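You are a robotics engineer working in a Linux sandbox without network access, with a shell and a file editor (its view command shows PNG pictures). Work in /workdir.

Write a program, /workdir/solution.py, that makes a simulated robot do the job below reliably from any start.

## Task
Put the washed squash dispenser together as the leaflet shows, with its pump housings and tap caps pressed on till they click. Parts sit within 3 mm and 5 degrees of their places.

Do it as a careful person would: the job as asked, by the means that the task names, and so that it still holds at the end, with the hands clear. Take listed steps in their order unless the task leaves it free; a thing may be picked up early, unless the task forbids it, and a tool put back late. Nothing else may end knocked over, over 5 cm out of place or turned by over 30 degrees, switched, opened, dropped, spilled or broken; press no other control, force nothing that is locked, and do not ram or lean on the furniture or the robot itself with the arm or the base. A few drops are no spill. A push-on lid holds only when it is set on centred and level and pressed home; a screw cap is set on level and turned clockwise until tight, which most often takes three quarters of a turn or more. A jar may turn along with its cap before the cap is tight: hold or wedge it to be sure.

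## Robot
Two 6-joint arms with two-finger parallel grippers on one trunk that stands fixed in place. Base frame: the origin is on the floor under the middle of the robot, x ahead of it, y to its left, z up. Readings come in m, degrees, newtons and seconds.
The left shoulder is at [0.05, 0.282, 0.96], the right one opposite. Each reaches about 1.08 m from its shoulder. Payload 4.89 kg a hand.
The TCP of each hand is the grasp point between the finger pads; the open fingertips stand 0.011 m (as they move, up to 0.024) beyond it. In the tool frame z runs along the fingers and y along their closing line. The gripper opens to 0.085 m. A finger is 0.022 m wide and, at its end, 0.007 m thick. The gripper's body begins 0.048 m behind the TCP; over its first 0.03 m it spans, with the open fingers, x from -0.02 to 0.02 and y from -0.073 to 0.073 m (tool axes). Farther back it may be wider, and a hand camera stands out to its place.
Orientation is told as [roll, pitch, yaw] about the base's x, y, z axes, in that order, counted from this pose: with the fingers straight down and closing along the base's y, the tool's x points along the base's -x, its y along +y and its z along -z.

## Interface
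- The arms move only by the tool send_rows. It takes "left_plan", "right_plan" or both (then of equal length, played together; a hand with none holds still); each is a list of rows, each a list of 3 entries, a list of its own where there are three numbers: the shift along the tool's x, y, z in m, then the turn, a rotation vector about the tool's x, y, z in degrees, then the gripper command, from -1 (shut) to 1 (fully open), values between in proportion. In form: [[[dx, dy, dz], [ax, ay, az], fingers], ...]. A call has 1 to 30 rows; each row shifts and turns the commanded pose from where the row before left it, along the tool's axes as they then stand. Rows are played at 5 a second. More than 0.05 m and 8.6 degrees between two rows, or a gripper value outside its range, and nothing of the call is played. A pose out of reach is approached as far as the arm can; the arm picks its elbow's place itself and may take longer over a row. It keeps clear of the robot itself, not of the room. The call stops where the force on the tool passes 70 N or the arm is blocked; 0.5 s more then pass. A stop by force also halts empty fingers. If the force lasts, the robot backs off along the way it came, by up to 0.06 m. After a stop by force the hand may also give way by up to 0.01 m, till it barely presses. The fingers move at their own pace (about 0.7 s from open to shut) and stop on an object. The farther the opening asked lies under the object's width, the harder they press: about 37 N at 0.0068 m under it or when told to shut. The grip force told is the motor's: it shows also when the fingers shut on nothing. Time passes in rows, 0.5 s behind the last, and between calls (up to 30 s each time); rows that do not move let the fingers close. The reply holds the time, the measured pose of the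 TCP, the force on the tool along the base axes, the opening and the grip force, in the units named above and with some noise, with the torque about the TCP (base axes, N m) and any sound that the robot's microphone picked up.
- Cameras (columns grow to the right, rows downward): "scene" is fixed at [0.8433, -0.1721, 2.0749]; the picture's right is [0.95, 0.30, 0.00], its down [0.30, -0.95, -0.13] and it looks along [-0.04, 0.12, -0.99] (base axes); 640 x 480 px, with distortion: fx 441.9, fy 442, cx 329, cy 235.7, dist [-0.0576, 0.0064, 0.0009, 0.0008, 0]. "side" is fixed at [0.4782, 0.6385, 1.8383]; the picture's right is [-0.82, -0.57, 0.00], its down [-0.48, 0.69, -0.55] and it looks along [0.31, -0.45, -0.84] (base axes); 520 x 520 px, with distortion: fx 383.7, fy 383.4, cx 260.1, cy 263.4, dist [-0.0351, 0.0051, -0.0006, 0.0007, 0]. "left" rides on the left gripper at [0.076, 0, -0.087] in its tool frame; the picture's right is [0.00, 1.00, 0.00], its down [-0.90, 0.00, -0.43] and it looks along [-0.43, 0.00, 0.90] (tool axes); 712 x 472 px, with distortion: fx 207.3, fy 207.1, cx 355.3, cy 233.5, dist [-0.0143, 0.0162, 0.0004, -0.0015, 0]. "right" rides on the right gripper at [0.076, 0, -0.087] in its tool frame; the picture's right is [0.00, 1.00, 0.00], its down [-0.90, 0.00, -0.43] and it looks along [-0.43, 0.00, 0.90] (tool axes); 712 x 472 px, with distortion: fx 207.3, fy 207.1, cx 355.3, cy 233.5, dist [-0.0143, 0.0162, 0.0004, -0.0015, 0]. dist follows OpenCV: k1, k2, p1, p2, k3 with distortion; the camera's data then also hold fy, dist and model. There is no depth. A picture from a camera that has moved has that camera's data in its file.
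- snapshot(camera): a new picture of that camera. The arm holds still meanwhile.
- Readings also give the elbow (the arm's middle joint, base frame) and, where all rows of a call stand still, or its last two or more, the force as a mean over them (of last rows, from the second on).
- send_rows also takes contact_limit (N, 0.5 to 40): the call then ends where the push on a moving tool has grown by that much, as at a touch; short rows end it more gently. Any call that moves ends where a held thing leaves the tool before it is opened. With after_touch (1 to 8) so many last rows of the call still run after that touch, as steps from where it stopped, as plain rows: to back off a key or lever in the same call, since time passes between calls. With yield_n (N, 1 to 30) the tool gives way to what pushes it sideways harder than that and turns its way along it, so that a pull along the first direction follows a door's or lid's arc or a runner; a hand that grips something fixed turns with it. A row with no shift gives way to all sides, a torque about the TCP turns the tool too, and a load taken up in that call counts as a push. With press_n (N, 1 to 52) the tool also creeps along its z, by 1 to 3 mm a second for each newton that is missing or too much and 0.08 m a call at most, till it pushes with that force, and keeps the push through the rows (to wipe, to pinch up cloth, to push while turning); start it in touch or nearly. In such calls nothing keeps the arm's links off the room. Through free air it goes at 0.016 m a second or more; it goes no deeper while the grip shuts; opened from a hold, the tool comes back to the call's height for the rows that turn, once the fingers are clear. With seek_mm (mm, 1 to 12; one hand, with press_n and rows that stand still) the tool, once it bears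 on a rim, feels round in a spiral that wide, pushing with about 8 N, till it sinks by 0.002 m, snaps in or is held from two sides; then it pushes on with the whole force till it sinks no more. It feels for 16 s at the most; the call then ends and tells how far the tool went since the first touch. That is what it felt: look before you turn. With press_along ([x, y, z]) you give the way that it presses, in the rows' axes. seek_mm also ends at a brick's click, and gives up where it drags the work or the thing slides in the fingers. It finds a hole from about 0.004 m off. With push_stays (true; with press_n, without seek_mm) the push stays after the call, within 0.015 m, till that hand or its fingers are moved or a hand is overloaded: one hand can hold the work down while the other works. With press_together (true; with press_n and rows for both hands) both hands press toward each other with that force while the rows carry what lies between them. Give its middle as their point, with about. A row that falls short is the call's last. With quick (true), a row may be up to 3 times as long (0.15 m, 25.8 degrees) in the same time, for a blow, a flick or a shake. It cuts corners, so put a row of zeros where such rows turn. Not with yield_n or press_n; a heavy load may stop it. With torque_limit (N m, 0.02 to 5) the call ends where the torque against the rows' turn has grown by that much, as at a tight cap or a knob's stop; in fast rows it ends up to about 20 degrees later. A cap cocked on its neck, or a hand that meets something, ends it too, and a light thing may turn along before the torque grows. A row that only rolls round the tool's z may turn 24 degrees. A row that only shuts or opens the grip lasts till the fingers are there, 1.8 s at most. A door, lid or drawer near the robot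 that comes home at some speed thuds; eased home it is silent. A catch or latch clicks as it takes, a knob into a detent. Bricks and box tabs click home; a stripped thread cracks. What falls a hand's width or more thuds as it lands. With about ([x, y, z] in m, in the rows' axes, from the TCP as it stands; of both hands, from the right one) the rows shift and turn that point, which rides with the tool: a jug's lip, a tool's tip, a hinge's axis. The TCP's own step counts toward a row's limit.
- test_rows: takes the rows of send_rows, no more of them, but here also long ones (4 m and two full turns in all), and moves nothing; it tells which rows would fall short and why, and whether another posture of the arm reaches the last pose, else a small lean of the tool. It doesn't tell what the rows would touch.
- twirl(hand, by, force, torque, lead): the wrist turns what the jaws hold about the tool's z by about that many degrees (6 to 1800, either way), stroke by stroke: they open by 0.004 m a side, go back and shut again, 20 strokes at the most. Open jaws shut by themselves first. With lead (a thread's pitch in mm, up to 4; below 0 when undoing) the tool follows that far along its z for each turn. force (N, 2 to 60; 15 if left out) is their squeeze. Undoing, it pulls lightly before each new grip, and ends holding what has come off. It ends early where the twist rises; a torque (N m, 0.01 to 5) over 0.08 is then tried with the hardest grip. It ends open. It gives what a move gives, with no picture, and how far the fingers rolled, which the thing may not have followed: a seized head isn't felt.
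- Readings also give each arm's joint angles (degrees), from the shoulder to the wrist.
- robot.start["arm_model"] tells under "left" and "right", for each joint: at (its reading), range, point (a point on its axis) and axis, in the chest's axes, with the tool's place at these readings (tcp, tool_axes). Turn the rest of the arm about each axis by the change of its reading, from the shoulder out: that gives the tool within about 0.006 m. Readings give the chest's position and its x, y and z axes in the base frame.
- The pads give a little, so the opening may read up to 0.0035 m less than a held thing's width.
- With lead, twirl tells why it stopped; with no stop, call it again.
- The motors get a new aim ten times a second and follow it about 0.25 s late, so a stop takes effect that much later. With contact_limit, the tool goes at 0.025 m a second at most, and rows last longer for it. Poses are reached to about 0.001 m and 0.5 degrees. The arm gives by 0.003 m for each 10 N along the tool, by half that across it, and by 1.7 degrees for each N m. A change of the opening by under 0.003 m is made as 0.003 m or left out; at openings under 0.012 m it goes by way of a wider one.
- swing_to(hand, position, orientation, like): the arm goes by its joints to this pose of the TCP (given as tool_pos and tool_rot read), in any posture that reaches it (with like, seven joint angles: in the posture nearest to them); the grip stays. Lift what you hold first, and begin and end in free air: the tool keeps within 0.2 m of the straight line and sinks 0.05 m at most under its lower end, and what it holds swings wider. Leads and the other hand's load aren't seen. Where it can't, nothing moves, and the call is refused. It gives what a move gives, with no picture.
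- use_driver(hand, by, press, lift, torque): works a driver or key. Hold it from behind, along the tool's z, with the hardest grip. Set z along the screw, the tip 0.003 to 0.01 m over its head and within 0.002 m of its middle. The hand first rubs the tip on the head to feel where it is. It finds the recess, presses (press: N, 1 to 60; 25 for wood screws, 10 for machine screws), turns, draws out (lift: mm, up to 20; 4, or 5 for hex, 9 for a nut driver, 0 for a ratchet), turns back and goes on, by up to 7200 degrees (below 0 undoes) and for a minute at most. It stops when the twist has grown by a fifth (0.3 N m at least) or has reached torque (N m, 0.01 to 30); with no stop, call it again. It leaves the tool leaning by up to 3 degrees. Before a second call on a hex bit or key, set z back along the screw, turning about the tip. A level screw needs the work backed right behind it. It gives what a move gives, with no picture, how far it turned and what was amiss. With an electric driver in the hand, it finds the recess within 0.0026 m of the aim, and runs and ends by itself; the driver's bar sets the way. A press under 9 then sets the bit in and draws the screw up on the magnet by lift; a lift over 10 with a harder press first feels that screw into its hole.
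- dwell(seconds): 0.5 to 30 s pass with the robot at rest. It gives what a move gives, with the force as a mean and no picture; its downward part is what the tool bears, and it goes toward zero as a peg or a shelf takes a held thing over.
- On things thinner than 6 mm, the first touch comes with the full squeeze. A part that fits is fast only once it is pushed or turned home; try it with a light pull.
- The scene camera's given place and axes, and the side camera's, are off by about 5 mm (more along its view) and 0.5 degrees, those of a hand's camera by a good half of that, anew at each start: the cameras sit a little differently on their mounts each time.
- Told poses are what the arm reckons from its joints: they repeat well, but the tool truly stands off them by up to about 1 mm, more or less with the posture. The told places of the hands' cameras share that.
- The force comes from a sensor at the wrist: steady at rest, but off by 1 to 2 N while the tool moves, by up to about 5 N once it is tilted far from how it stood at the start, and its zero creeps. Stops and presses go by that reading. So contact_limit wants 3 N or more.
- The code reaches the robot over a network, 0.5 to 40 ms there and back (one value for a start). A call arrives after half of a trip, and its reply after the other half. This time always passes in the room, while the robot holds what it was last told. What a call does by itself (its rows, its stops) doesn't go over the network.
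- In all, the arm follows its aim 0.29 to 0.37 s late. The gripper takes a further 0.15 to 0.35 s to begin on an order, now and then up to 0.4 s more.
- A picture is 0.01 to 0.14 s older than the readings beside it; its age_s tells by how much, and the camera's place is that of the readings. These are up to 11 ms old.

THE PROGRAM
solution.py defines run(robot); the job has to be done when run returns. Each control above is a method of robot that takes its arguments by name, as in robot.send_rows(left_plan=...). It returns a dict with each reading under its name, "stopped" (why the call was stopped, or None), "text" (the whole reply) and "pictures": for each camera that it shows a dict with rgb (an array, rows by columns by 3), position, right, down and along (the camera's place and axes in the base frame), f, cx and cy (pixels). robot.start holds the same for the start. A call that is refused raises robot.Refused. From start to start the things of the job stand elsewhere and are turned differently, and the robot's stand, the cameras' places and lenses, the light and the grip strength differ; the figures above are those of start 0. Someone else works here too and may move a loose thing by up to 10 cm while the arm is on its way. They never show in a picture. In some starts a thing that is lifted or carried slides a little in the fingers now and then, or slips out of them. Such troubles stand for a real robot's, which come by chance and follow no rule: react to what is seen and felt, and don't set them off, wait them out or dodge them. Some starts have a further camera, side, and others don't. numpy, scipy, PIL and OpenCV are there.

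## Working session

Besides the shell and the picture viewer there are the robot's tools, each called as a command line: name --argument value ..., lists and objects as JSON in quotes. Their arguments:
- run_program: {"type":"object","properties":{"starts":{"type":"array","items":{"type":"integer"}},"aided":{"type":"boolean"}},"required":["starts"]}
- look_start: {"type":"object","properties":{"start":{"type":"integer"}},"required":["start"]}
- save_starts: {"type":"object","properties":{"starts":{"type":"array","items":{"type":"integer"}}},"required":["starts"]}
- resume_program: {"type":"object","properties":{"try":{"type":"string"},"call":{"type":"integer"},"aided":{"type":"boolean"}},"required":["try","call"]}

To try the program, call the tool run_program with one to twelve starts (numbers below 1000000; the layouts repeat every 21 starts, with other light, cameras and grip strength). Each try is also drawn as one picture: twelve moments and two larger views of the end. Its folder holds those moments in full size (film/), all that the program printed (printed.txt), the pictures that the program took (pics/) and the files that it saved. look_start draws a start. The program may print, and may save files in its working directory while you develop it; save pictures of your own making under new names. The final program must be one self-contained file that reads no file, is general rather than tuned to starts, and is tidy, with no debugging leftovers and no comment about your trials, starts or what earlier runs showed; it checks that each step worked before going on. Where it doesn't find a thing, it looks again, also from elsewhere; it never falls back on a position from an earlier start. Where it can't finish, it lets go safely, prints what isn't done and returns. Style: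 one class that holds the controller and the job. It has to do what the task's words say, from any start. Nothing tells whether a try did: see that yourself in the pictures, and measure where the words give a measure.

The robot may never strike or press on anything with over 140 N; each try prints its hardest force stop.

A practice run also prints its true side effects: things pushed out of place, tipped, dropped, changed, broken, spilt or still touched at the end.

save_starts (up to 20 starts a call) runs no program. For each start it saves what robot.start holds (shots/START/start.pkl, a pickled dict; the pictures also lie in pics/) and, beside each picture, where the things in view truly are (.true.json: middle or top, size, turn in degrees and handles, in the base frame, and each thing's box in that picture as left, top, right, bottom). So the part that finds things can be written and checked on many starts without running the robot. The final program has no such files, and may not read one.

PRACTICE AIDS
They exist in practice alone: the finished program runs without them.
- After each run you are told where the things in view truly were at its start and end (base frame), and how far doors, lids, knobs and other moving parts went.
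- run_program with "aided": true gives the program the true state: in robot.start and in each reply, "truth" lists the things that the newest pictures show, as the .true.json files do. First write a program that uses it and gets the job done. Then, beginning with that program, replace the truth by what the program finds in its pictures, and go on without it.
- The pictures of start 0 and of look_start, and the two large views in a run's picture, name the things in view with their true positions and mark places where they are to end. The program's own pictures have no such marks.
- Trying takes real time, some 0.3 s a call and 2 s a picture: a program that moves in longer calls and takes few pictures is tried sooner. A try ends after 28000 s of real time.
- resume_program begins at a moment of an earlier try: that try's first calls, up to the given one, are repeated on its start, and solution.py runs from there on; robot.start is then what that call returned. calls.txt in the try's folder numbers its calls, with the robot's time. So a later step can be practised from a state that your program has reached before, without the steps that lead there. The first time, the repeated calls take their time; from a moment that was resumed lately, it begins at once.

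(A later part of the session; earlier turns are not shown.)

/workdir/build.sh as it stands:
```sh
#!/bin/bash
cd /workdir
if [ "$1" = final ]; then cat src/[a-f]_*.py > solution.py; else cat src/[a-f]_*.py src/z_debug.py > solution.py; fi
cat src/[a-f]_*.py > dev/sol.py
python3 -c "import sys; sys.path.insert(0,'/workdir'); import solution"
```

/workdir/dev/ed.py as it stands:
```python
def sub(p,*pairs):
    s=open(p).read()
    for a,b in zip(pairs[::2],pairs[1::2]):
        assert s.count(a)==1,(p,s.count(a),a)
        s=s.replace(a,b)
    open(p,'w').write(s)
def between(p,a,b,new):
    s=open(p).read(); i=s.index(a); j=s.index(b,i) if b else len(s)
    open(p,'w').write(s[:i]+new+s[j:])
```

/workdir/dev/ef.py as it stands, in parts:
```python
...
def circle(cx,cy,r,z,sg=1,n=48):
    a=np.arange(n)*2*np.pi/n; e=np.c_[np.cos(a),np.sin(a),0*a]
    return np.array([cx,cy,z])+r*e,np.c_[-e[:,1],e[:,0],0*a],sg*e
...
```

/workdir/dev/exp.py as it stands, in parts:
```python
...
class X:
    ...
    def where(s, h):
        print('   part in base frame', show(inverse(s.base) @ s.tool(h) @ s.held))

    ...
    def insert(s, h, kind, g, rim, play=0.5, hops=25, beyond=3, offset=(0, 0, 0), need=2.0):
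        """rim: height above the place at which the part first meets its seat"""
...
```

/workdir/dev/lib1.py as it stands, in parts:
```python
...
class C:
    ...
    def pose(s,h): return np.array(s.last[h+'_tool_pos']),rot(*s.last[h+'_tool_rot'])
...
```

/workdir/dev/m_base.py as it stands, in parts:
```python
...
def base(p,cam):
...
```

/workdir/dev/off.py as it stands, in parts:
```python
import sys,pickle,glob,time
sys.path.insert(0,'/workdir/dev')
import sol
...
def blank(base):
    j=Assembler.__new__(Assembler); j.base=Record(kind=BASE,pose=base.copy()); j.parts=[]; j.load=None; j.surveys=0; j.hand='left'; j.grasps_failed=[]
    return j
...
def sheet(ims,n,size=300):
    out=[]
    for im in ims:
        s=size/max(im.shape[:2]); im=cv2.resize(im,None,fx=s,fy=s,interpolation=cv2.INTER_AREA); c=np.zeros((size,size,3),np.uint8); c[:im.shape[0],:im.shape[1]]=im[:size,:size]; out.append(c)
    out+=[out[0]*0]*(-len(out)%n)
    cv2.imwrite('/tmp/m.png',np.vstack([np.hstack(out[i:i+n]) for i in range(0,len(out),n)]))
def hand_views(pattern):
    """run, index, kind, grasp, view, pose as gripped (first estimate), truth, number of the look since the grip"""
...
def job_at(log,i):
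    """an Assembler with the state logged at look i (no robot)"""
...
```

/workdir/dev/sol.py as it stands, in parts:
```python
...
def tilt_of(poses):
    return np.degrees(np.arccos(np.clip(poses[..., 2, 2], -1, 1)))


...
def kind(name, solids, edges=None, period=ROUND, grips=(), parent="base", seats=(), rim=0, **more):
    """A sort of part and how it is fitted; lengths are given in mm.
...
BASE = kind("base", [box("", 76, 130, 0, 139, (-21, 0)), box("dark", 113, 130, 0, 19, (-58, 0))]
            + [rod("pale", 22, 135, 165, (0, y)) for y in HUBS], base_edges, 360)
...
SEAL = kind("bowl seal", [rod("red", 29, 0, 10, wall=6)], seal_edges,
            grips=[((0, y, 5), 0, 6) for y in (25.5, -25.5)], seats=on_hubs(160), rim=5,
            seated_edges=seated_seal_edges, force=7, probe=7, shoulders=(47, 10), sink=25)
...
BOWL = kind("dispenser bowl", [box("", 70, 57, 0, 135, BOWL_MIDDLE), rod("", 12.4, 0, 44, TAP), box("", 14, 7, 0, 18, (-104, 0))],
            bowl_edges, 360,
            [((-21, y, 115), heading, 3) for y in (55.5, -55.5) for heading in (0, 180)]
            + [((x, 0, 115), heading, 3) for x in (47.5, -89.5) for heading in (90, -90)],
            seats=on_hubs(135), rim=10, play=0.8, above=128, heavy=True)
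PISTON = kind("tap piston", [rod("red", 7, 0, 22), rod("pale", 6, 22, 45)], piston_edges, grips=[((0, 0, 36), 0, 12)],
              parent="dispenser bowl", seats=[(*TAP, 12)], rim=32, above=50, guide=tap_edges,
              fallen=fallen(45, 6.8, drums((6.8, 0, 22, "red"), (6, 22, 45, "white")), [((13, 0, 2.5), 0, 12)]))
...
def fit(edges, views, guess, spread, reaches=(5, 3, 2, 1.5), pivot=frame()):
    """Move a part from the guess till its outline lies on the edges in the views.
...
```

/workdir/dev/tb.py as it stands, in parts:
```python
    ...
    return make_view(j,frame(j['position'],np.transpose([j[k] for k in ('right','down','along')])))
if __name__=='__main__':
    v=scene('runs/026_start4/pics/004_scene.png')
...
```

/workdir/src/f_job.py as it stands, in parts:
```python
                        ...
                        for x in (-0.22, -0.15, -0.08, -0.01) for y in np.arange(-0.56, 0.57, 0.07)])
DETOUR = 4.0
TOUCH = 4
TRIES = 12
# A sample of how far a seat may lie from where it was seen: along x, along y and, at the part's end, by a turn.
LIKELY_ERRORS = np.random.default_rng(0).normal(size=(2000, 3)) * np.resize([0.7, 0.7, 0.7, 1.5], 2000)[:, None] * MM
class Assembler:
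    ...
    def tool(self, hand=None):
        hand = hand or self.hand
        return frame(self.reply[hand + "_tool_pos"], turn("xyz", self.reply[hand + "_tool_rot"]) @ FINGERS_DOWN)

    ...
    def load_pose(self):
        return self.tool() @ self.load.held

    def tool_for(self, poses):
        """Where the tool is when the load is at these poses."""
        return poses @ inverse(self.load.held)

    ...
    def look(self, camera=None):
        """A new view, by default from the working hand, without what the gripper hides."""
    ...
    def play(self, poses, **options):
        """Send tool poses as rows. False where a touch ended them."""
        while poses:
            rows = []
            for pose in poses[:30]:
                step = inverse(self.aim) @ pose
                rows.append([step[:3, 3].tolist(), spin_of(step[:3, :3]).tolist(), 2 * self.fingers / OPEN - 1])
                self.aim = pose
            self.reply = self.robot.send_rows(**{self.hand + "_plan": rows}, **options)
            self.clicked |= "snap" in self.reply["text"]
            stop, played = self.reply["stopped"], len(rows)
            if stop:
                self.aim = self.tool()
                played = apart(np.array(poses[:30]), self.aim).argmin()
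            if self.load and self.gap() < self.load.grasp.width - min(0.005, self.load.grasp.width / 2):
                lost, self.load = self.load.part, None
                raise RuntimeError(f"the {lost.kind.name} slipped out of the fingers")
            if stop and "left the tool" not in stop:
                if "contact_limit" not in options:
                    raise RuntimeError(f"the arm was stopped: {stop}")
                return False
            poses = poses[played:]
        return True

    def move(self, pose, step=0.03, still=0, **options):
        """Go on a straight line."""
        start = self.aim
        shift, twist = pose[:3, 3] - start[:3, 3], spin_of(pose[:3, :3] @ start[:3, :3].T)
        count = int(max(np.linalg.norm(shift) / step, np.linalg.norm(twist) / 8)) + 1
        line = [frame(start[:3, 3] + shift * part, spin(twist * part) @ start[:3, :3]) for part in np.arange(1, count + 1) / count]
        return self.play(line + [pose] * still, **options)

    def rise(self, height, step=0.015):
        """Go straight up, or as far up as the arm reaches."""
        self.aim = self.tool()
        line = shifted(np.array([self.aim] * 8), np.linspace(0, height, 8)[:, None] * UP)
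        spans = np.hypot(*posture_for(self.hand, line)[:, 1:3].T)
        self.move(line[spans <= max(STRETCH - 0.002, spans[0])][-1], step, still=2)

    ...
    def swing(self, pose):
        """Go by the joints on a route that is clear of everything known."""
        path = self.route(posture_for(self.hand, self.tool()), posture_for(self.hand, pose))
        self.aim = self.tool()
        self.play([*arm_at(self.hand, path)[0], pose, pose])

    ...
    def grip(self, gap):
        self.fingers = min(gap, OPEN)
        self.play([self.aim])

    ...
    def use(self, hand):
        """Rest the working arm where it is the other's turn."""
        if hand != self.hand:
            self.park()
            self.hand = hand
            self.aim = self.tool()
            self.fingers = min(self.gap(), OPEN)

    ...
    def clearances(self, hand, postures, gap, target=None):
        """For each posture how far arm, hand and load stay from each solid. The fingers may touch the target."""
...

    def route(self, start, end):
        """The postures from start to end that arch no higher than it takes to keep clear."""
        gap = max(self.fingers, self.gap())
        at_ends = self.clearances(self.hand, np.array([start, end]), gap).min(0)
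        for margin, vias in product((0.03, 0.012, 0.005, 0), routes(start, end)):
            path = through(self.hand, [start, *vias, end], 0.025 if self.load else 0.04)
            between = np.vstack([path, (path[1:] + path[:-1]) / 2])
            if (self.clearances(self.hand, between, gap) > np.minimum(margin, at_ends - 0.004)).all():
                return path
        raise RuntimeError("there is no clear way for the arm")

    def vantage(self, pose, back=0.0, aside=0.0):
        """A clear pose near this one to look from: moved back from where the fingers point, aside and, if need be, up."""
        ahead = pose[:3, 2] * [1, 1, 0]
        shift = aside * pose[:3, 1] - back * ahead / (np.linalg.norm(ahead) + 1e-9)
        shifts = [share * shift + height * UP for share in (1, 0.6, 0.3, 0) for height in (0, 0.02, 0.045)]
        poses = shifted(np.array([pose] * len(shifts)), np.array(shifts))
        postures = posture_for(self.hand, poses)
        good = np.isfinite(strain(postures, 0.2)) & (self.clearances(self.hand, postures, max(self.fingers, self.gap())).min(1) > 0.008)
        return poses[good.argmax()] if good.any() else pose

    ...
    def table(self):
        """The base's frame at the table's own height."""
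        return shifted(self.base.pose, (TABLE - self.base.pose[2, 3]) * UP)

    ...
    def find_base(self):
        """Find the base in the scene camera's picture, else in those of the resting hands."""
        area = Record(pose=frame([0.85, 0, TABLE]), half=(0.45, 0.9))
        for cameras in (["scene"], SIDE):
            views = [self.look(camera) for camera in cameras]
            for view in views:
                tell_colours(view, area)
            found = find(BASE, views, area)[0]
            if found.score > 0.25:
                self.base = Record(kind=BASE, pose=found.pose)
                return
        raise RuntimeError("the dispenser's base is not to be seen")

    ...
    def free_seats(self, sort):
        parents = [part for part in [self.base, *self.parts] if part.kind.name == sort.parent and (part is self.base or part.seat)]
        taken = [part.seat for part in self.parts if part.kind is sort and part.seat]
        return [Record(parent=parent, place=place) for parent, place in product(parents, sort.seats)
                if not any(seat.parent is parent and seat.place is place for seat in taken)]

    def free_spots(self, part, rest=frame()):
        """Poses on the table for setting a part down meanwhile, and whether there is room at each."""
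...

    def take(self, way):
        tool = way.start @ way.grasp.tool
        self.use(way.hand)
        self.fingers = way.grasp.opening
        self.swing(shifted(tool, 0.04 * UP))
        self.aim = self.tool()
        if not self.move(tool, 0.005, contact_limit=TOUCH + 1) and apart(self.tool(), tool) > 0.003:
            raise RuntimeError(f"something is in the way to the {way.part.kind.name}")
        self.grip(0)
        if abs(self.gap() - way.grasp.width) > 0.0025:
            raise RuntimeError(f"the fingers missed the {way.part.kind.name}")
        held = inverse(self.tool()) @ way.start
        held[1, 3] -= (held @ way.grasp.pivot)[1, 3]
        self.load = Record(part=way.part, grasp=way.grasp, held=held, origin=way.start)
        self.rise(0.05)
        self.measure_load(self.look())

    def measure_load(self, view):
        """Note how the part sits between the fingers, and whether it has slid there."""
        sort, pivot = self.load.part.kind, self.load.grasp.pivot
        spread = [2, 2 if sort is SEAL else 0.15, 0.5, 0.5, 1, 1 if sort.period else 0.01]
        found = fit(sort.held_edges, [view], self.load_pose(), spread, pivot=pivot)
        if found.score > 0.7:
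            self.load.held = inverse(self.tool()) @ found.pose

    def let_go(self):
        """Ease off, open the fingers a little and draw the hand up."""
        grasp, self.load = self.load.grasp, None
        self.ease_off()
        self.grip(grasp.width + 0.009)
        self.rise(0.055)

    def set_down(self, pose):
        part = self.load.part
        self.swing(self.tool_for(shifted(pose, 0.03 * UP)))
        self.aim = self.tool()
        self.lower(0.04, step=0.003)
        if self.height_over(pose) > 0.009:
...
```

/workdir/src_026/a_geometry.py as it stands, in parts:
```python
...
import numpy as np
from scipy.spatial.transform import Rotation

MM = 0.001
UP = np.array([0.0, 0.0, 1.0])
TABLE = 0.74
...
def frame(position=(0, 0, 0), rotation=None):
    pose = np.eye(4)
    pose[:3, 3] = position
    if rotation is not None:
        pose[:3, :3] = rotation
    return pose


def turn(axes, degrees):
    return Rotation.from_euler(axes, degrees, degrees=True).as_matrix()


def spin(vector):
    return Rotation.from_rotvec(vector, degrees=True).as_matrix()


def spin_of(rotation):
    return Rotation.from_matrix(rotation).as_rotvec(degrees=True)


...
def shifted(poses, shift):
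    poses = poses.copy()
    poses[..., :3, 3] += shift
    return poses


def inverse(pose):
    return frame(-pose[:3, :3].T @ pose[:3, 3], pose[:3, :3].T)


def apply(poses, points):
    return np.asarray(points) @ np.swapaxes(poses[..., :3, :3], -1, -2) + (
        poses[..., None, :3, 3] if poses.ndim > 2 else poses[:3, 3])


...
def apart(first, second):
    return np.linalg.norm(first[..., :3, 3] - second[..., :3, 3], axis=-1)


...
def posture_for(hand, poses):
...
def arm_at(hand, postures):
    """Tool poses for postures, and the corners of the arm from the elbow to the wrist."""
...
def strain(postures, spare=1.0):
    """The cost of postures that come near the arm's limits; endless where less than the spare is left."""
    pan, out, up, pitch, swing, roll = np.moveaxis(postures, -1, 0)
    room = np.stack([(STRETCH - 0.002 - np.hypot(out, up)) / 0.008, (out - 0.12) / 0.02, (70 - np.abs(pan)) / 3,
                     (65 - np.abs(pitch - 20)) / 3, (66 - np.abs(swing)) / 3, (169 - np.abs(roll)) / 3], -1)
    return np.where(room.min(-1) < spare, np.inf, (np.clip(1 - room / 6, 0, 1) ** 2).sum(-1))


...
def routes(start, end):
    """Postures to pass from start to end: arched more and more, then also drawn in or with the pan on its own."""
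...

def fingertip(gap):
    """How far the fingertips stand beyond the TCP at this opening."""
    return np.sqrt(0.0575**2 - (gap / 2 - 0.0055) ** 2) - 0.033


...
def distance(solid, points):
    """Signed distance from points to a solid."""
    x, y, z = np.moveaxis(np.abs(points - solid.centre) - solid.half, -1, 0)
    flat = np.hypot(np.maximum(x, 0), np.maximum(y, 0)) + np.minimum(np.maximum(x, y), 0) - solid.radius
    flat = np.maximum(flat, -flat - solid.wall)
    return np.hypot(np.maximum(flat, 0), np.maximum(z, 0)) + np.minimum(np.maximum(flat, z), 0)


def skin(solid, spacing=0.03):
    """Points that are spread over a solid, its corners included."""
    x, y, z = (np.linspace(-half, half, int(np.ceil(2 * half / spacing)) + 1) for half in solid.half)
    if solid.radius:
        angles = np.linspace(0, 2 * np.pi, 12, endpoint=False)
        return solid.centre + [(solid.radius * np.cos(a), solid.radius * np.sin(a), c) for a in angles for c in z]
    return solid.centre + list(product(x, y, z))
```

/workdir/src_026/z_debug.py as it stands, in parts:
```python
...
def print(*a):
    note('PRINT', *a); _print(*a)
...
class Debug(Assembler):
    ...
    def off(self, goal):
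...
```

View /workdir/runs/026_start14/film.png

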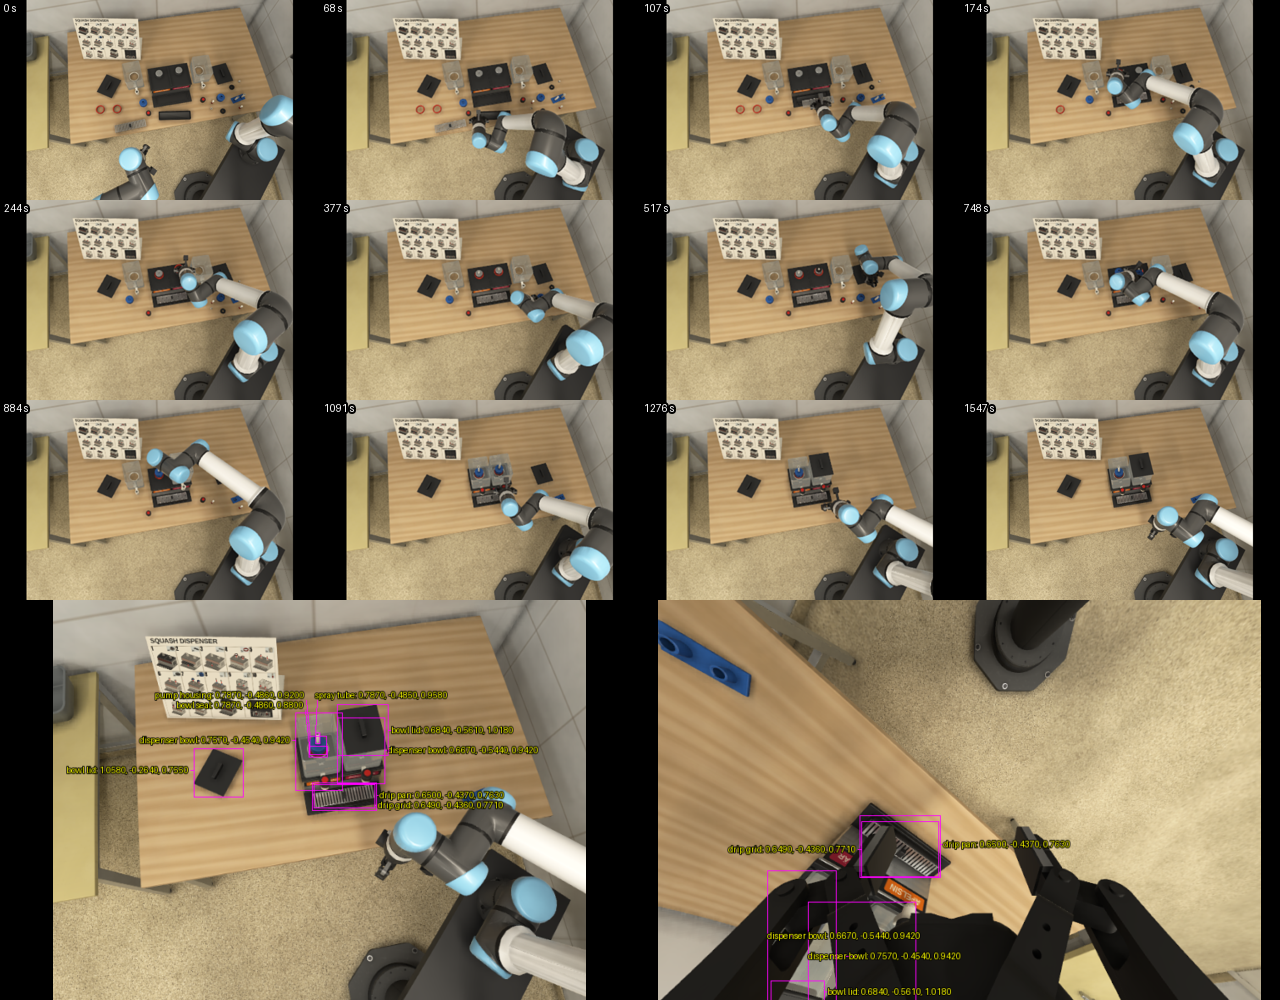

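```bash
cd /workdir && python3 - <<'EOF'
import sys; sys.path.insert(0,'dev')
from ed import *
sub('src/a_geometry.py',
'''from scipy.spatial.transform import Rotation
''','''from scipy.sparse import coo_matrix
from scipy.sparse.csgraph import dijkstra
from scipy.spatial import cKDTree
from scipy.spatial.transform import Rotation
''',
'''def fingertip(gap):''','''def swivel(hand, start, end):
    """How the tool turns between two poses, the way round that the wrist allows: by how many degrees about
    the vertical, and by which rotation vector of its own."""
    pan, *_, roll = posture_for(hand, end) - posture_for(hand, start)
    yaw = np.degrees(np.arctan2(end[1, 1], end[0, 1]) - np.arctan2(start[1, 1], start[0, 1]))
    yaw += 360 * round((pan - roll - yaw) / 360)
    return yaw, spin_of(start[:3, :3].T @ turn("z", -yaw) @ end[:3, :3])


def cheapest_chain(pairs, weights, count):
    """The nodes on the cheapest way from the first of so many to the second; none where they aren't joined."""
    usable = np.isfinite(weights)
    graph = coo_matrix((weights[usable], tuple(pairs[usable].T)), (count, count))
    before = dijkstra(graph, directed=False, indices=1, return_predecessors=True)[1]
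    chain = [0]
    while chain[-1] > 1 or len(chain) == 1:
        chain.append(before[chain[-1]])
    return chain if chain[-1] == 1 else []


def fingertip(gap):''')
sub('src/f_job.py',
'''DETOUR = 4.0
''','''DETOUR = 4.0
CELL = 0.04
TABLE_FRONT = -0.33
''',
'''    def route(self, start, end):
        """The postures from start to end that arch no higher than it takes to keep clear."""
        gap = max(self.fingers, self.gap())
        at_ends = self.clearances(self.hand, np.array([start, end]), gap).min(0)
        for margin, vias in product((0.03, 0.012, 0.005, 0), routes(start, end)):
''','''    def route(self, start, end):
        """The postures from start to end that arch no higher than it takes to keep clear."""
        gap = max(self.fingers, self.gap())
        at_ends = self.clearances(self.hand, np.array([start, end]), gap).min(0)
        for margin, vias in product((0.012, 0.005, 0) if self.load else (0.03, 0.012, 0.005, 0), routes(start, end)):
''',
'''    def vantage(self, pose''','''    def harm(self, tools):
        """How bad it would be if the load fell from the hand at these poses: the worse, the higher it is
        and the nearer to other things or to the table's edge."""
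        load = self.load.part
        points = apply(tools @ self.load.held, load.kind.skin)
        drop, landing = points[..., 2].min(1) - TABLE, points.mean(1) * [1, 1, 0] + (TABLE + 0.008) * UP
        harm = 1 + (drop / 0.07) ** 2 + 3 * np.exp((TABLE_FRONT - apply(inverse(self.table()), landing)[:, 0]) / 0.05)
        for other in [self.base, *self.parts]:
            if other is not load and not other.seat:
                room = np.min([distance(solid, apply(inverse(other.pose), landing)) for solid in other.kind.solids], 0)
                harm += (2 + 30 * other.kind.skin[:, 2].max()) * np.clip(1 - (room - 0.7 * load.kind.size) / (0.02 + drop / 4), 0, 1)
        return harm

    def low_route(self, start, end):
        """Tool poses that take the load from start to end without tipping it about, low and over the bare table
        as far as that goes; none where there is no such way. The nodes count cells from the start and steps of the turn."""
        def tools(nodes):
            poses, share = shifted(np.array([start] * len(nodes)), CELL * nodes[:, :3] @ axes.T), nodes[:, 3:] / steps
            poses[:, :3, :3] = turn("z", yaw * share) @ start[:3, :3] @ spin(tip * share)
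            return poses

        def hindrance(nodes, margin):
            postures = posture_for(self.hand, tools(nodes))
            cost = strain(postures, 0.5)
            reached = np.isfinite(cost)
            room = self.clearances(self.hand, postures[reached], self.load.grasp.width) - np.minimum(0, at_ends - 0.004 - margin)
            cost[reached] += np.where(room.min(1) < margin, np.inf, 3 * np.clip(1 - room / 0.04, 0, 1).max(1) ** 2)
            return cost

        axes, (yaw, tip) = self.table()[:3, :3], swivel(self.hand, start, end)
        angle = abs(yaw) + np.linalg.norm(tip)
        steps = max(1, round(angle / 30))
        goal = (end - start)[:3, 3] @ axes / CELL
        first, last = np.floor(np.minimum(goal, 0) - [0, 3, 0]), np.ceil(np.maximum(goal, [0, 0, 3]) + [1, 3, 1])
        first[0] = min(first[0], round((TABLE_FRONT + 0.06 - (inverse(self.table()) @ start)[0, 3]) / CELL))
        lattice = product(*map(np.arange, first * [1, 1, 0], last + 1), range(steps + 1))
        nodes = np.array([(0, 0, 0, 0), (*goal, steps), *filter(any, lattice)], float)
        at_ends = self.clearances(self.hand, posture_for(self.hand, tools(nodes[:2])), self.load.grasp.width).min(0)
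        cost = self.harm(tools(nodes)) + np.r_[0, 0, hindrance(nodes[2:], 0.015)]
        nodes, cost = nodes[np.isfinite(cost)], cost[np.isfinite(cost)]
        rolls, per_row = posture_for(self.hand, tools(nodes))[:, 5], np.array([CELL / 0.025] * 3 + [angle / steps / 8])
        pairs = cKDTree(nodes).query_pairs(1.8, output_type="ndarray")
        weights = cost[pairs].sum(1) * (np.linalg.norm(np.diff(nodes[pairs], axis=1)[:, 0] * per_row, axis=1) + 0.01)
        weights[np.ptp(rolls[pairs], axis=1) > 90] = np.inf
        while chain := cheapest_chain(pairs, weights, len(nodes)):
            legs = list(zip(chain, chain[1:]))
            blocked = [leg for leg in legs if np.isinf(hindrance(np.linspace(*nodes[list(leg)], 7)[1:-1], 0.012)).any()]
            if not blocked:
                rows = np.r_[0, np.cumsum(np.linalg.norm(np.diff(nodes[chain], axis=0) * per_row, axis=1))]
                along = np.linspace(0, rows[-1], int(rows[-1]) + 2)[1:]
                return list(tools(np.transpose([np.interp(along, rows, column) for column in nodes[chain].T])))
            for leg in blocked:
                weights[(pairs == sorted(leg)).all(1)] = np.inf
        return []

    def vantage(self, pose''',
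'''                self.base = Record(kind=BASE, pose=found.pose)''','''                self.base = Record(kind=BASE, pose=found.pose, seat=None)''')
sub('dev/off.py',"j.base=Record(kind=BASE,pose=base.copy())","j.base=Record(kind=BASE,pose=base.copy(),seat=None)")
EOF
./build.sh; cat > dev/lr.py <<'EOF'
import sys,re; sys.path.insert(0,'/workdir/dev')
from off import *
def carries(run):
    log=load(run); txt=open(f'/workdir/runs/{run}/notes.txt').read()
    for i,k in enumerate(log):
        if not (k['load'] and 'take' in k['tag'].split('/')): continue
        j=job_at(log,i); sort=j.load.part.kind
        j.load.part=min([p for p in j.parts if p.kind is sort and not p.seat],key=lambda p:apart(p.pose,j.tool()))
        line=re.findall(r'to \[([^\]]*)\] roll (\S+) (\S*)',txt.split(f'look {i} ')[0])[-1]
        to=frame(np.array(line[0].split(),float)*MM)
        if line[2]=='SETDOWN': E=j.free_spots(j.load.part)[0].reshape(-1,4,4); h=0.03
        else: E=np.array([e for s in j.free_seats(sort) for e in s.parent.pose@s.place@sort.turns]); h=sort.above
        T=j.tool_for(E); end=E[(apart(T,to)+0.0002*np.abs(posture_for(j.hand,T)[:,5]-float(line[1]))).argmin()]
        yield i,j,j.tool_for(shifted(end,h*UP))
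def plot(j,path,old=None):
    im=np.full((300,700,3),255,np.uint8); B=inverse(j.table())
    px=lambda p:np.c_[350-p[:,1]*500,110-p[:,0]*500].astype(np.int32)
    for p in [j.base]+j.parts:
        for s in p.kind.solids: cv2.polylines(im,[cv2.convexHull(px(apply(B@p.pose,skin(s,1))))],True,(150,150,150),1)
    cv2.line(im,(0,275),(700,275),(0,0,0),1)
    for P,r in ((old,2),(path,4)):
        if P is None or not len(P): continue
        pts=apply(B@np.array(P)@j.load.held,j.load.part.kind.skin)
        for q,z in zip(px(pts.mean(1)),pts[...,2].min(1)):
            c=cv2.applyColorMap(np.uint8([[min(255,z*850)]]),cv2.COLORMAP_JET)[0,0]; cv2.circle(im,tuple(map(int,q)),r,tuple(map(int,c)),-1)
    cv2.putText(im,f'{j.load.part.kind.name} {j.hand} {len(path)}',(5,15),0,0.5,(0,0,0),1)
    return im
if __name__=='__main__':
    ims=[]
    for run in sys.argv[1:]:
        out=[]
        for i,j,goal in carries(run):
            t=time.time(); path=j.low_route(j.tool(),goal); t=time.time()-t
            try: old=arm_at(j.hand,j.route(posture_for(j.hand,j.tool()),posture_for(j.hand,goal)))[0]
            except RuntimeError: old=None
            out.append(f"{j.load.part.kind.name.split()[-1][:4]} {len(path)}r {t:.1f}s {j.harm(np.array(path)).sum() if path else -1:.0f}/{j.harm(old).sum() if old is not None else -1:.0f}")
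            ims.append(plot(j,path,old))
        print(run,'; '.join(out),flush=True)
    ims=[cv2.resize(i,None,fx=.7,fy=.7,interpolation=cv2.INTER_AREA) for i in ims[:21]]; ims+=[ims[0]*0]*(-len(ims)%3)
    cv2.imwrite('/tmp/m.png',np.vstack([np.hstack(ims[i:i+3]) for i in range(0,len(ims),3)]))
EOF
python3 dev/lr.py 026_start13
```

```text
026_start13 pan 27r 0.3s 148/252; grid 45r 1.0s 225/604; seal 23r 0.3s 197/280; seal 42r 0.3s 236/459; bush 15r 0.2s 133/224; bush 41r 0.3s 183/402; impe 15r 0.2s 147/178; impe 48r 0.9s 227/491; hous 18r 0.2s 175/259; hous 30r 0.4s 178/419; tube 23r 0.4s 161/221; tube 36r 0.6s 209/514; bowl 14r 0.8s 223/440; bowl 36r 3.1s 264/549; pist 12r 0.2s 95/177; pist 25r 0.3s 130/365; cap 25r 0.3s 127/222; cap 14r 0.3s 111/200; lid 45r 2.1s 313/1079; lid 28r 0.7s 268/567
```

View /tmp/m.png

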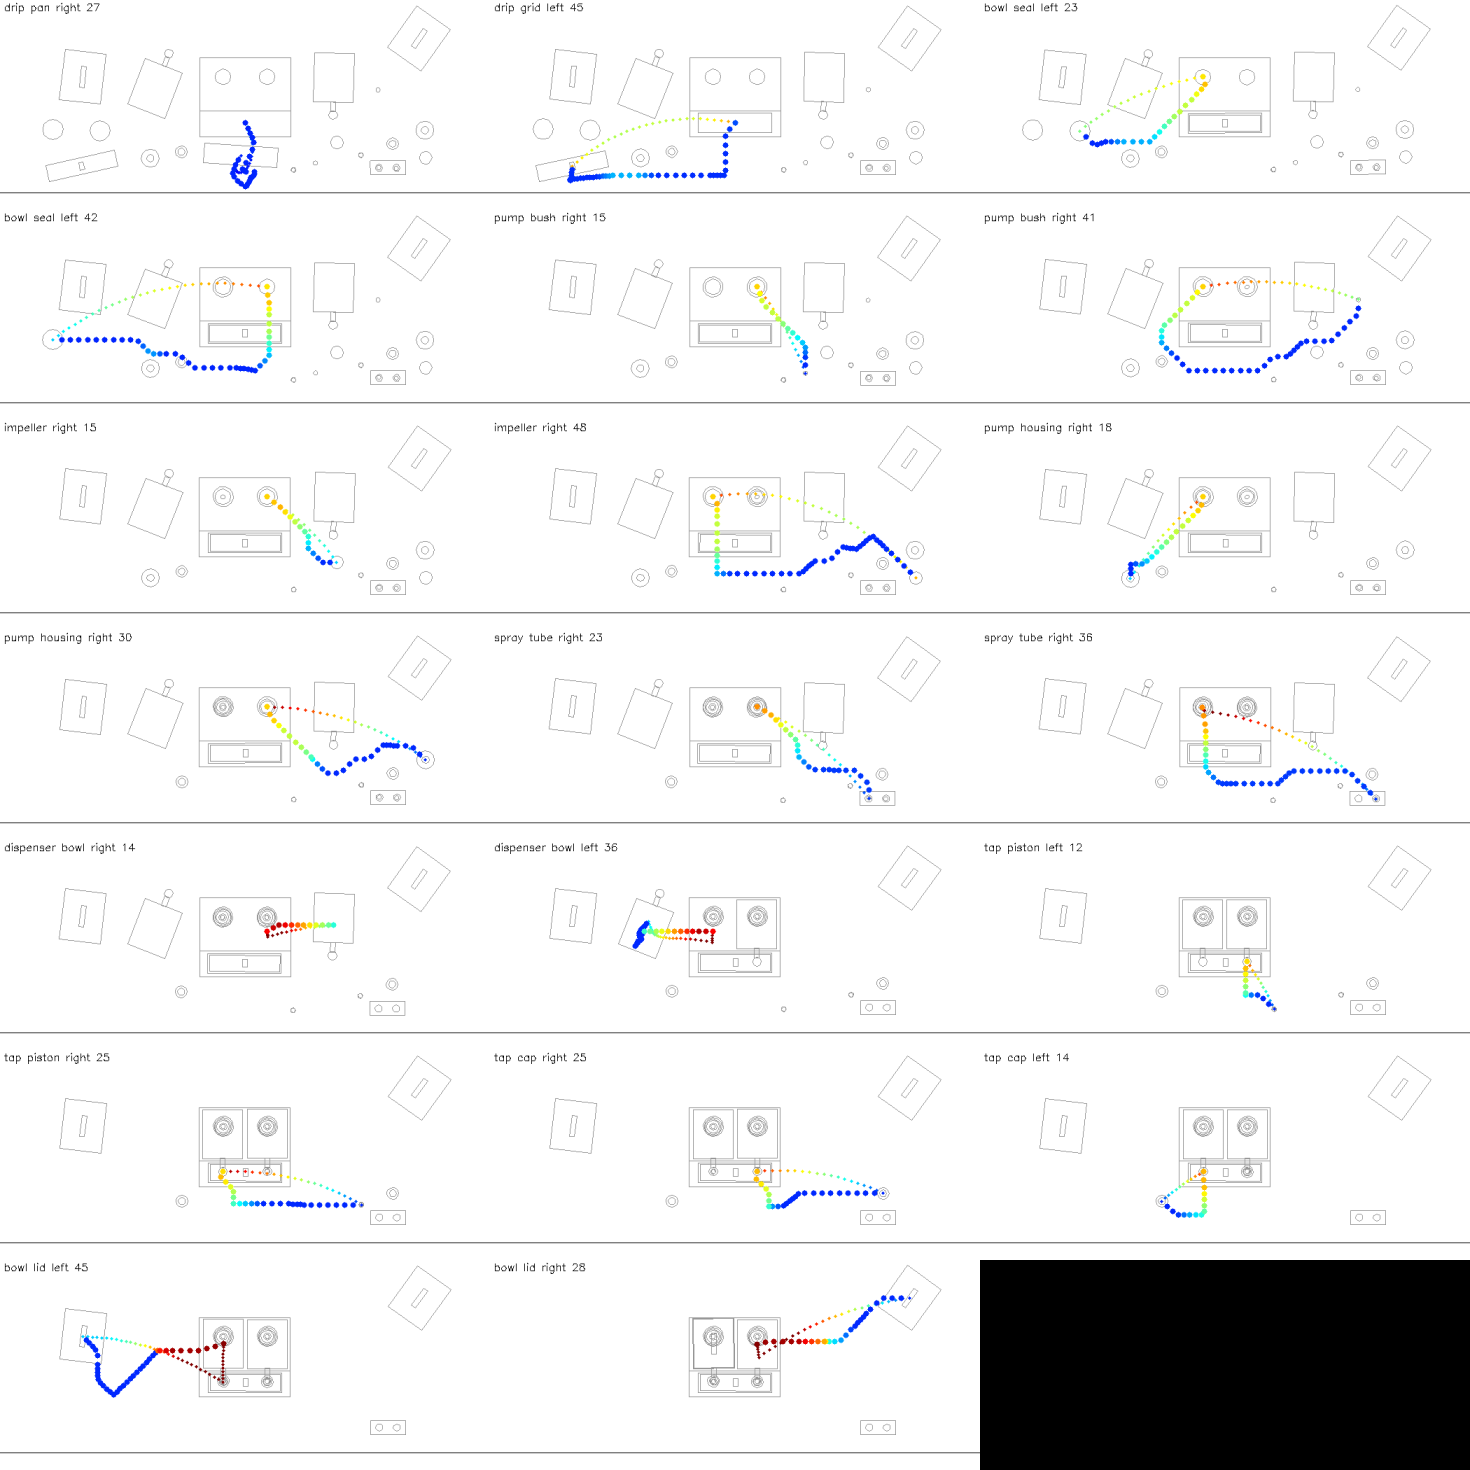

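```bash
cd /workdir && python3 - <<'EOF'
import sys; sys.path.insert(0,'dev')
from ed import *
between('src/f_job.py','        load = self.load.part\n        points = apply(tools','        return harm\n',
'''        points = apply(tools @ self.load.held, self.load.part.kind.skin)
        drop, landing = points[..., 2].min(1) - TABLE, points * [1, 1, 0] + (TABLE + 0.008) * UP
        harm = 1 + (drop / 0.07) ** 2 + 4 * np.exp((TABLE_FRONT - apply(inverse(self.table()), landing)[..., 0].min(1)) / 0.05)
        for other in [self.base, *self.parts]:
            if other is not self.load.part and not other.seat:
                local = apply(inverse(other.pose), landing)
                room = np.min([distance(solid, local).min(1) for solid in other.kind.solids], 0)
                harm += (1 + 35 * other.kind.skin[:, 2].max()) * np.clip(1 - room / (0.02 + drop / 4), 0, 1)
''')
sub('src/f_job.py',
'''        cost = self.harm(tools(nodes)) + np.r_[0, 0, hindrance(nodes[2:], 0.015)]
        nodes, cost = nodes[np.isfinite(cost)], cost[np.isfinite(cost)]
''','''        cost = np.r_[0, 0, hindrance(nodes[2:], 0.015)]
        nodes = nodes[np.isfinite(cost)]
        cost = cost[np.isfinite(cost)] + self.harm(tools(nodes))
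''',
'''                raise RuntimeError(f"the {lost.kind.name} slipped out of the fingers")''',
'''                raise RuntimeError(f"the {lost.kind.name} {'slipped out of' if stop else 'is not between'} the fingers")''')
between('src/f_job.py','    def take(self, way):','    def let_go(self):',
'''    def take(self, way):
        """Grip the part and carry it to over where it is to go."""
        tool, sort = way.start @ way.grasp.tool, way.part.kind
        self.use(way.hand)
        self.fingers = way.grasp.opening
        self.swing(shifted(tool, 0.04 * UP))
        self.aim = self.tool()
        if not self.move(tool, 0.005, contact_limit=TOUCH + 1) and apart(self.tool(), tool) > 0.003:
            raise RuntimeError(f"something is in the way to the {sort.name}")
        held = inverse(self.tool()) @ way.start
        held[1, 3] -= (held @ way.grasp.pivot)[1, 3]
        self.load = Record(part=way.part, grasp=way.grasp, held=held, origin=way.start)
        route = self.low_route(shifted(self.tool(), 0.05 * UP), self.tool_for(shifted(way.end, sort.above * UP)))
        self.grip(0)
        if abs(self.gap() - way.grasp.width) > 0.0025:
            self.load = None
            raise RuntimeError(f"the fingers missed the {sort.name}")
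        self.rise(0.05)
        self.measure_load(self.look())
        self.play(route)

    def measure_load(self, view):
        """Note how the part sits between the fingers. Where it doesn't show there, see whether it has slid and tipped."""
        def fitted(slide=0, tip=0):
            guess = shifted(self.load_pose(), -slide * MM * UP) @ pivot @ frame(rotation=turn("y", tip)) @ inverse(pivot)
            return fit(sort.held_edges, [view], guess, spread, pivot=pivot)

        sort, pivot = self.load.part.kind, self.load.grasp.pivot
        spread = [2, 2 if sort is SEAL else 0.15, 0.5, 0.5, 1, 1 if sort.period else 0.01]
        found = fitted()
        if found.score < 0.7 and sort.size > 0.02:
            slid = max((fitted(*change) for change in product((2, 4, 6, 8, 10), (0, -5, 5))), key=lambda found: found.score)
            found = slid if slid.score > found.score + 0.25 else found
        if found.score > 0.7:
            self.load.held = inverse(self.tool()) @ found.pose

''')
EOF
./build.sh; cat > /tmp/t.py <<'EOF'
import sys; sys.path.insert(0,'/workdir/dev')
from off import *
n=0
for pat in ('026*','024*'):
  for run,i,sort,g,v,pose,t,k in hand_views(pat):
    if not t: continue
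    spread = [2, 2 if sort is SEAL else 0.15, 0.5, 0.5, 1, 1 if sort.period else 0.01]; pivot=g.pivot
    def fitted(slide=0, tip=0):
        guess = shifted(pose, -slide * MM * UP) @ pivot @ frame(rotation=turn("y", tip)) @ inverse(pivot)
        return fit(sort.held_edges, [v], guess, spread, pivot=pivot)
    f=fitted()
    dz=lambda p:(t['centre'][2]-apply(p,[-0.045*(sort is BOWL),0,(sort.skin[:,2].max())/2])[2])/MM
    if f.score<0.7 and sort is not PISTON:
        n+=1
        s=max((fitted(*c) for c in product((2,4,6,8,10),(0,-5,5))),key=lambda f:f.score)
        if s.score>max(0.7,f.score+0.2) or abs(dz(pose))>3.5: print(run[2:],i,sort.name,f'w{g.width/MM:.0f} {f.score:.2f}->{s.score:.2f} dz {dz(pose):.0f}->{dz(s.pose):.0f} tilt true {t["tilt"]} est {tilt_of(s.pose):.0f}')
print(n)
EOF
time python3 /tmp/t.py
```

```text
6_start10 10 drip pan w3 0.30->0.83 dz 0->6 tilt true 1 est 6
6_start10 11 drip pan w3 0.33->0.76 dz 0->7 tilt true 0 est 1
6_start11 10 drip pan w3 0.44->0.85 dz -1->6 tilt true 0 est 6
6_start13 9 drip pan w3 0.58->0.82 dz -1->3 tilt true 1 est 7
6_start13 11 drip pan w3 0.38->0.79 dz -1->7 tilt true 1 est 5
6_start13 52 impeller w36 0.55->0.55 dz -33->-31 tilt true 0 est 0
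6_start14 10 drip pan w3 0.54->0.79 dz 0->6 tilt true 0 est 5
6_start14 11 drip pan w3 0.57->0.80 dz 0->6 tilt true 0 est 5
6_start15 11 drip pan w3 0.55->0.80 dz 1->9 tilt true 1 est 0
6_start15 124 bowl lid w14 0.31->0.52 dz -54->-52 tilt true 0 est 6
6_start15 125 bowl lid w14 0.44->1.00 dz 2->3 tilt true 5 est 5
6_start15 126 bowl lid w14 0.29->0.47 dz -53->-52 tilt true 0 est 5
6_start15 127 bowl lid w14 0.48->1.00 dz 2->3 tilt true 4 est 5
6_start15 138 bowl lid w14 0.52->0.33 dz -54->-52 tilt true 0 est 1
6_start15 139 bowl lid w14 0.52->1.00 dz -1->3 tilt true 1 est 1
6_start15 140 bowl lid w14 0.33->0.52 dz -53->-50 tilt true 0 est 0
6_start15 141 bowl lid w14 0.42->1.00 dz -2->1 tilt true 0 est 1
6_start15 152 bowl lid w14 0.13->0.52 dz -52->-46 tilt true 0 est 0
6_start15 153 bowl lid w14 0.42->1.00 dz -4->2 tilt true 1 est 0
6_start15 154 bowl lid w14 0.17->0.52 dz -56->-49 tilt true 0 est 4
6_start15 155 bowl lid w14 0.42->1.00 dz -4->2 tilt true 0 est 0
6_start18 10 drip pan w3 0.57->0.80 dz 1->8 tilt true 0 est 5
6_start18 11 drip pan w3 0.23->0.79 dz -0->9 tilt true 0 est 0
6_start19 10 drip pan w3 0.40->0.85 dz -0->7 tilt true 0 est 5
6_start19 11 drip pan w3 0.51->0.78 dz 0->8 tilt true 0 est 1
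6_start2 10 drip pan w3 0.45->0.87 dz 0->6 tilt true 1 est 5
6_start2 11 drip pan w3 0.46->0.84 dz 1->7 tilt true 0 est 5
6_start3 31 drip pan w3 0.61->0.93 dz 4->8 tilt true 13 est 1
6_start3 60 pump bush w12 0.58->0.84 dz 1->3 tilt true 0 est 5
6_start3 72 impeller w36 0.58->0.61 dz -34->-32 tilt true 0 est 5
6_start4 19 drip pan w3 0.16->0.16 dz 59->61 tilt true 36 est 5
6_start7 10 drip pan w3 0.35->0.83 dz 1->7 tilt true 0 est 6
6_start7 11 drip pan w3 0.62->0.83 dz -0->7 tilt true 0 est 5
6_start7 127 bowl lid w60 0.46->0.88 dz -8->0 tilt true 1 est 0
6_start7 128 bowl lid w60 0.52->1.00 dz -7->1 tilt true 0 est 1
6_start7 129 bowl lid w60 0.10->0.61 dz -12->-1 tilt true 1 est 4
6_start7 130 bowl lid w60 0.02->0.84 dz -11->-1 tilt true 0 est 5
6_start7 161 bowl lid w14 0.46->1.00 dz -3->1 tilt true 0 est 0
6_start7 162 bowl lid w14 0.46->1.00 dz -3->1 tilt true 0 est 0
6_start9 10 drip pan w3 0.36->0.91 dz 0->6 tilt true 0 est 5
6_start9 11 drip pan w3 0.45->0.92 dz -0->6 tilt true 0 est 6
4_start10 62 impeller w36 0.62->0.64 dz -35->-33 tilt true 0 est 0
4_start11 10 drip pan w3 0.35->0.83 dz 0->7 tilt true 0 est 5
4_start11 11 drip pan w3 0.52->0.83 dz 0->7 tilt true 0 est 5
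4_start12 10 drip pan w3 0.42->0.82 dz 1->8 tilt true 0 est 5
4_start12 11 drip pan w3 0.36->0.76 dz -0->8 tilt true 0 est 5
4_start13 11 drip pan w3 0.55->0.76 dz -1->6 tilt true 0 est 0
4_start15 11 drip pan w3 0.56->0.80 dz 1->9 tilt true 0 est 0
4_start16 18 drip pan w3 0.42->0.89 dz 0->7 tilt true 0 est 6
4_start16 19 drip pan w3 0.29->0.89 dz 0->7 tilt true 0 est 6
4_start17 27 drip pan w3 0.53->0.74 dz -0->8 tilt true 0 est 5
4_start17 28 drip pan w3 0.47->0.79 dz -1->8 tilt true 1 est 5
4_start17 65 pump bush w12 0.47->0.72 dz 0->8 tilt true 0 est 5
4_start17 149 bowl lid w14 0.56->0.50 dz -54->-53 tilt true 0 est 1
4_start18 10 drip pan w3 0.56->0.81 dz 2->7 tilt true 0 est 6
4_start18 11 drip pan w3 0.44->0.82 dz 1->7 tilt true 0 est 5
4_start18 12 drip pan w3 0.56->0.82 dz 1->7 tilt true 0 est 6
4_start18 13 drip pan w3 0.45->0.82 dz 1->7 tilt true 0 est 6
4_start6 10 drip pan w3 0.45->0.84 dz -1->5 tilt true 0 est 6
4_start6 11 drip pan w3 0.38->0.78 dz -1->10 tilt true 0 est 5
4_start7 10 drip pan w3 0.33->0.84 dz -0->6 tilt true 0 est 6
4_start7 11 drip pan w3 0.62->0.84 dz -0->7 tilt true 0 est 5
4_start8 10 drip pan w3 0.32->0.78 dz -0->7 tilt true 0 est 6
4_start8 11 drip pan w3 0.24->0.79 dz -0->11 tilt true 0 est 6
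4_start8 54 impeller w36 0.59->0.65 dz -36->-34 tilt true 0 est 0
4_start9 10 drip pan w3 0.44->0.92 dz -1->6 tilt true 0 est 5
4_start9 11 drip pan w3 0.46->0.90 dz -0->6 tilt true 0 est 6
4_start9 18 drip grid w14 0.52->0.94 dz -5->-0 tilt true 4 est 4
4_start9 19 drip grid w14 0.51->0.97 dz -5->-1 tilt true 4 est 4
4_start9 66 impeller w36 0.52->0.72 dz -1->1 tilt true 0 est 5
184
real	0m29.860s
user	0m28.576s
sys	0m1.355s
```

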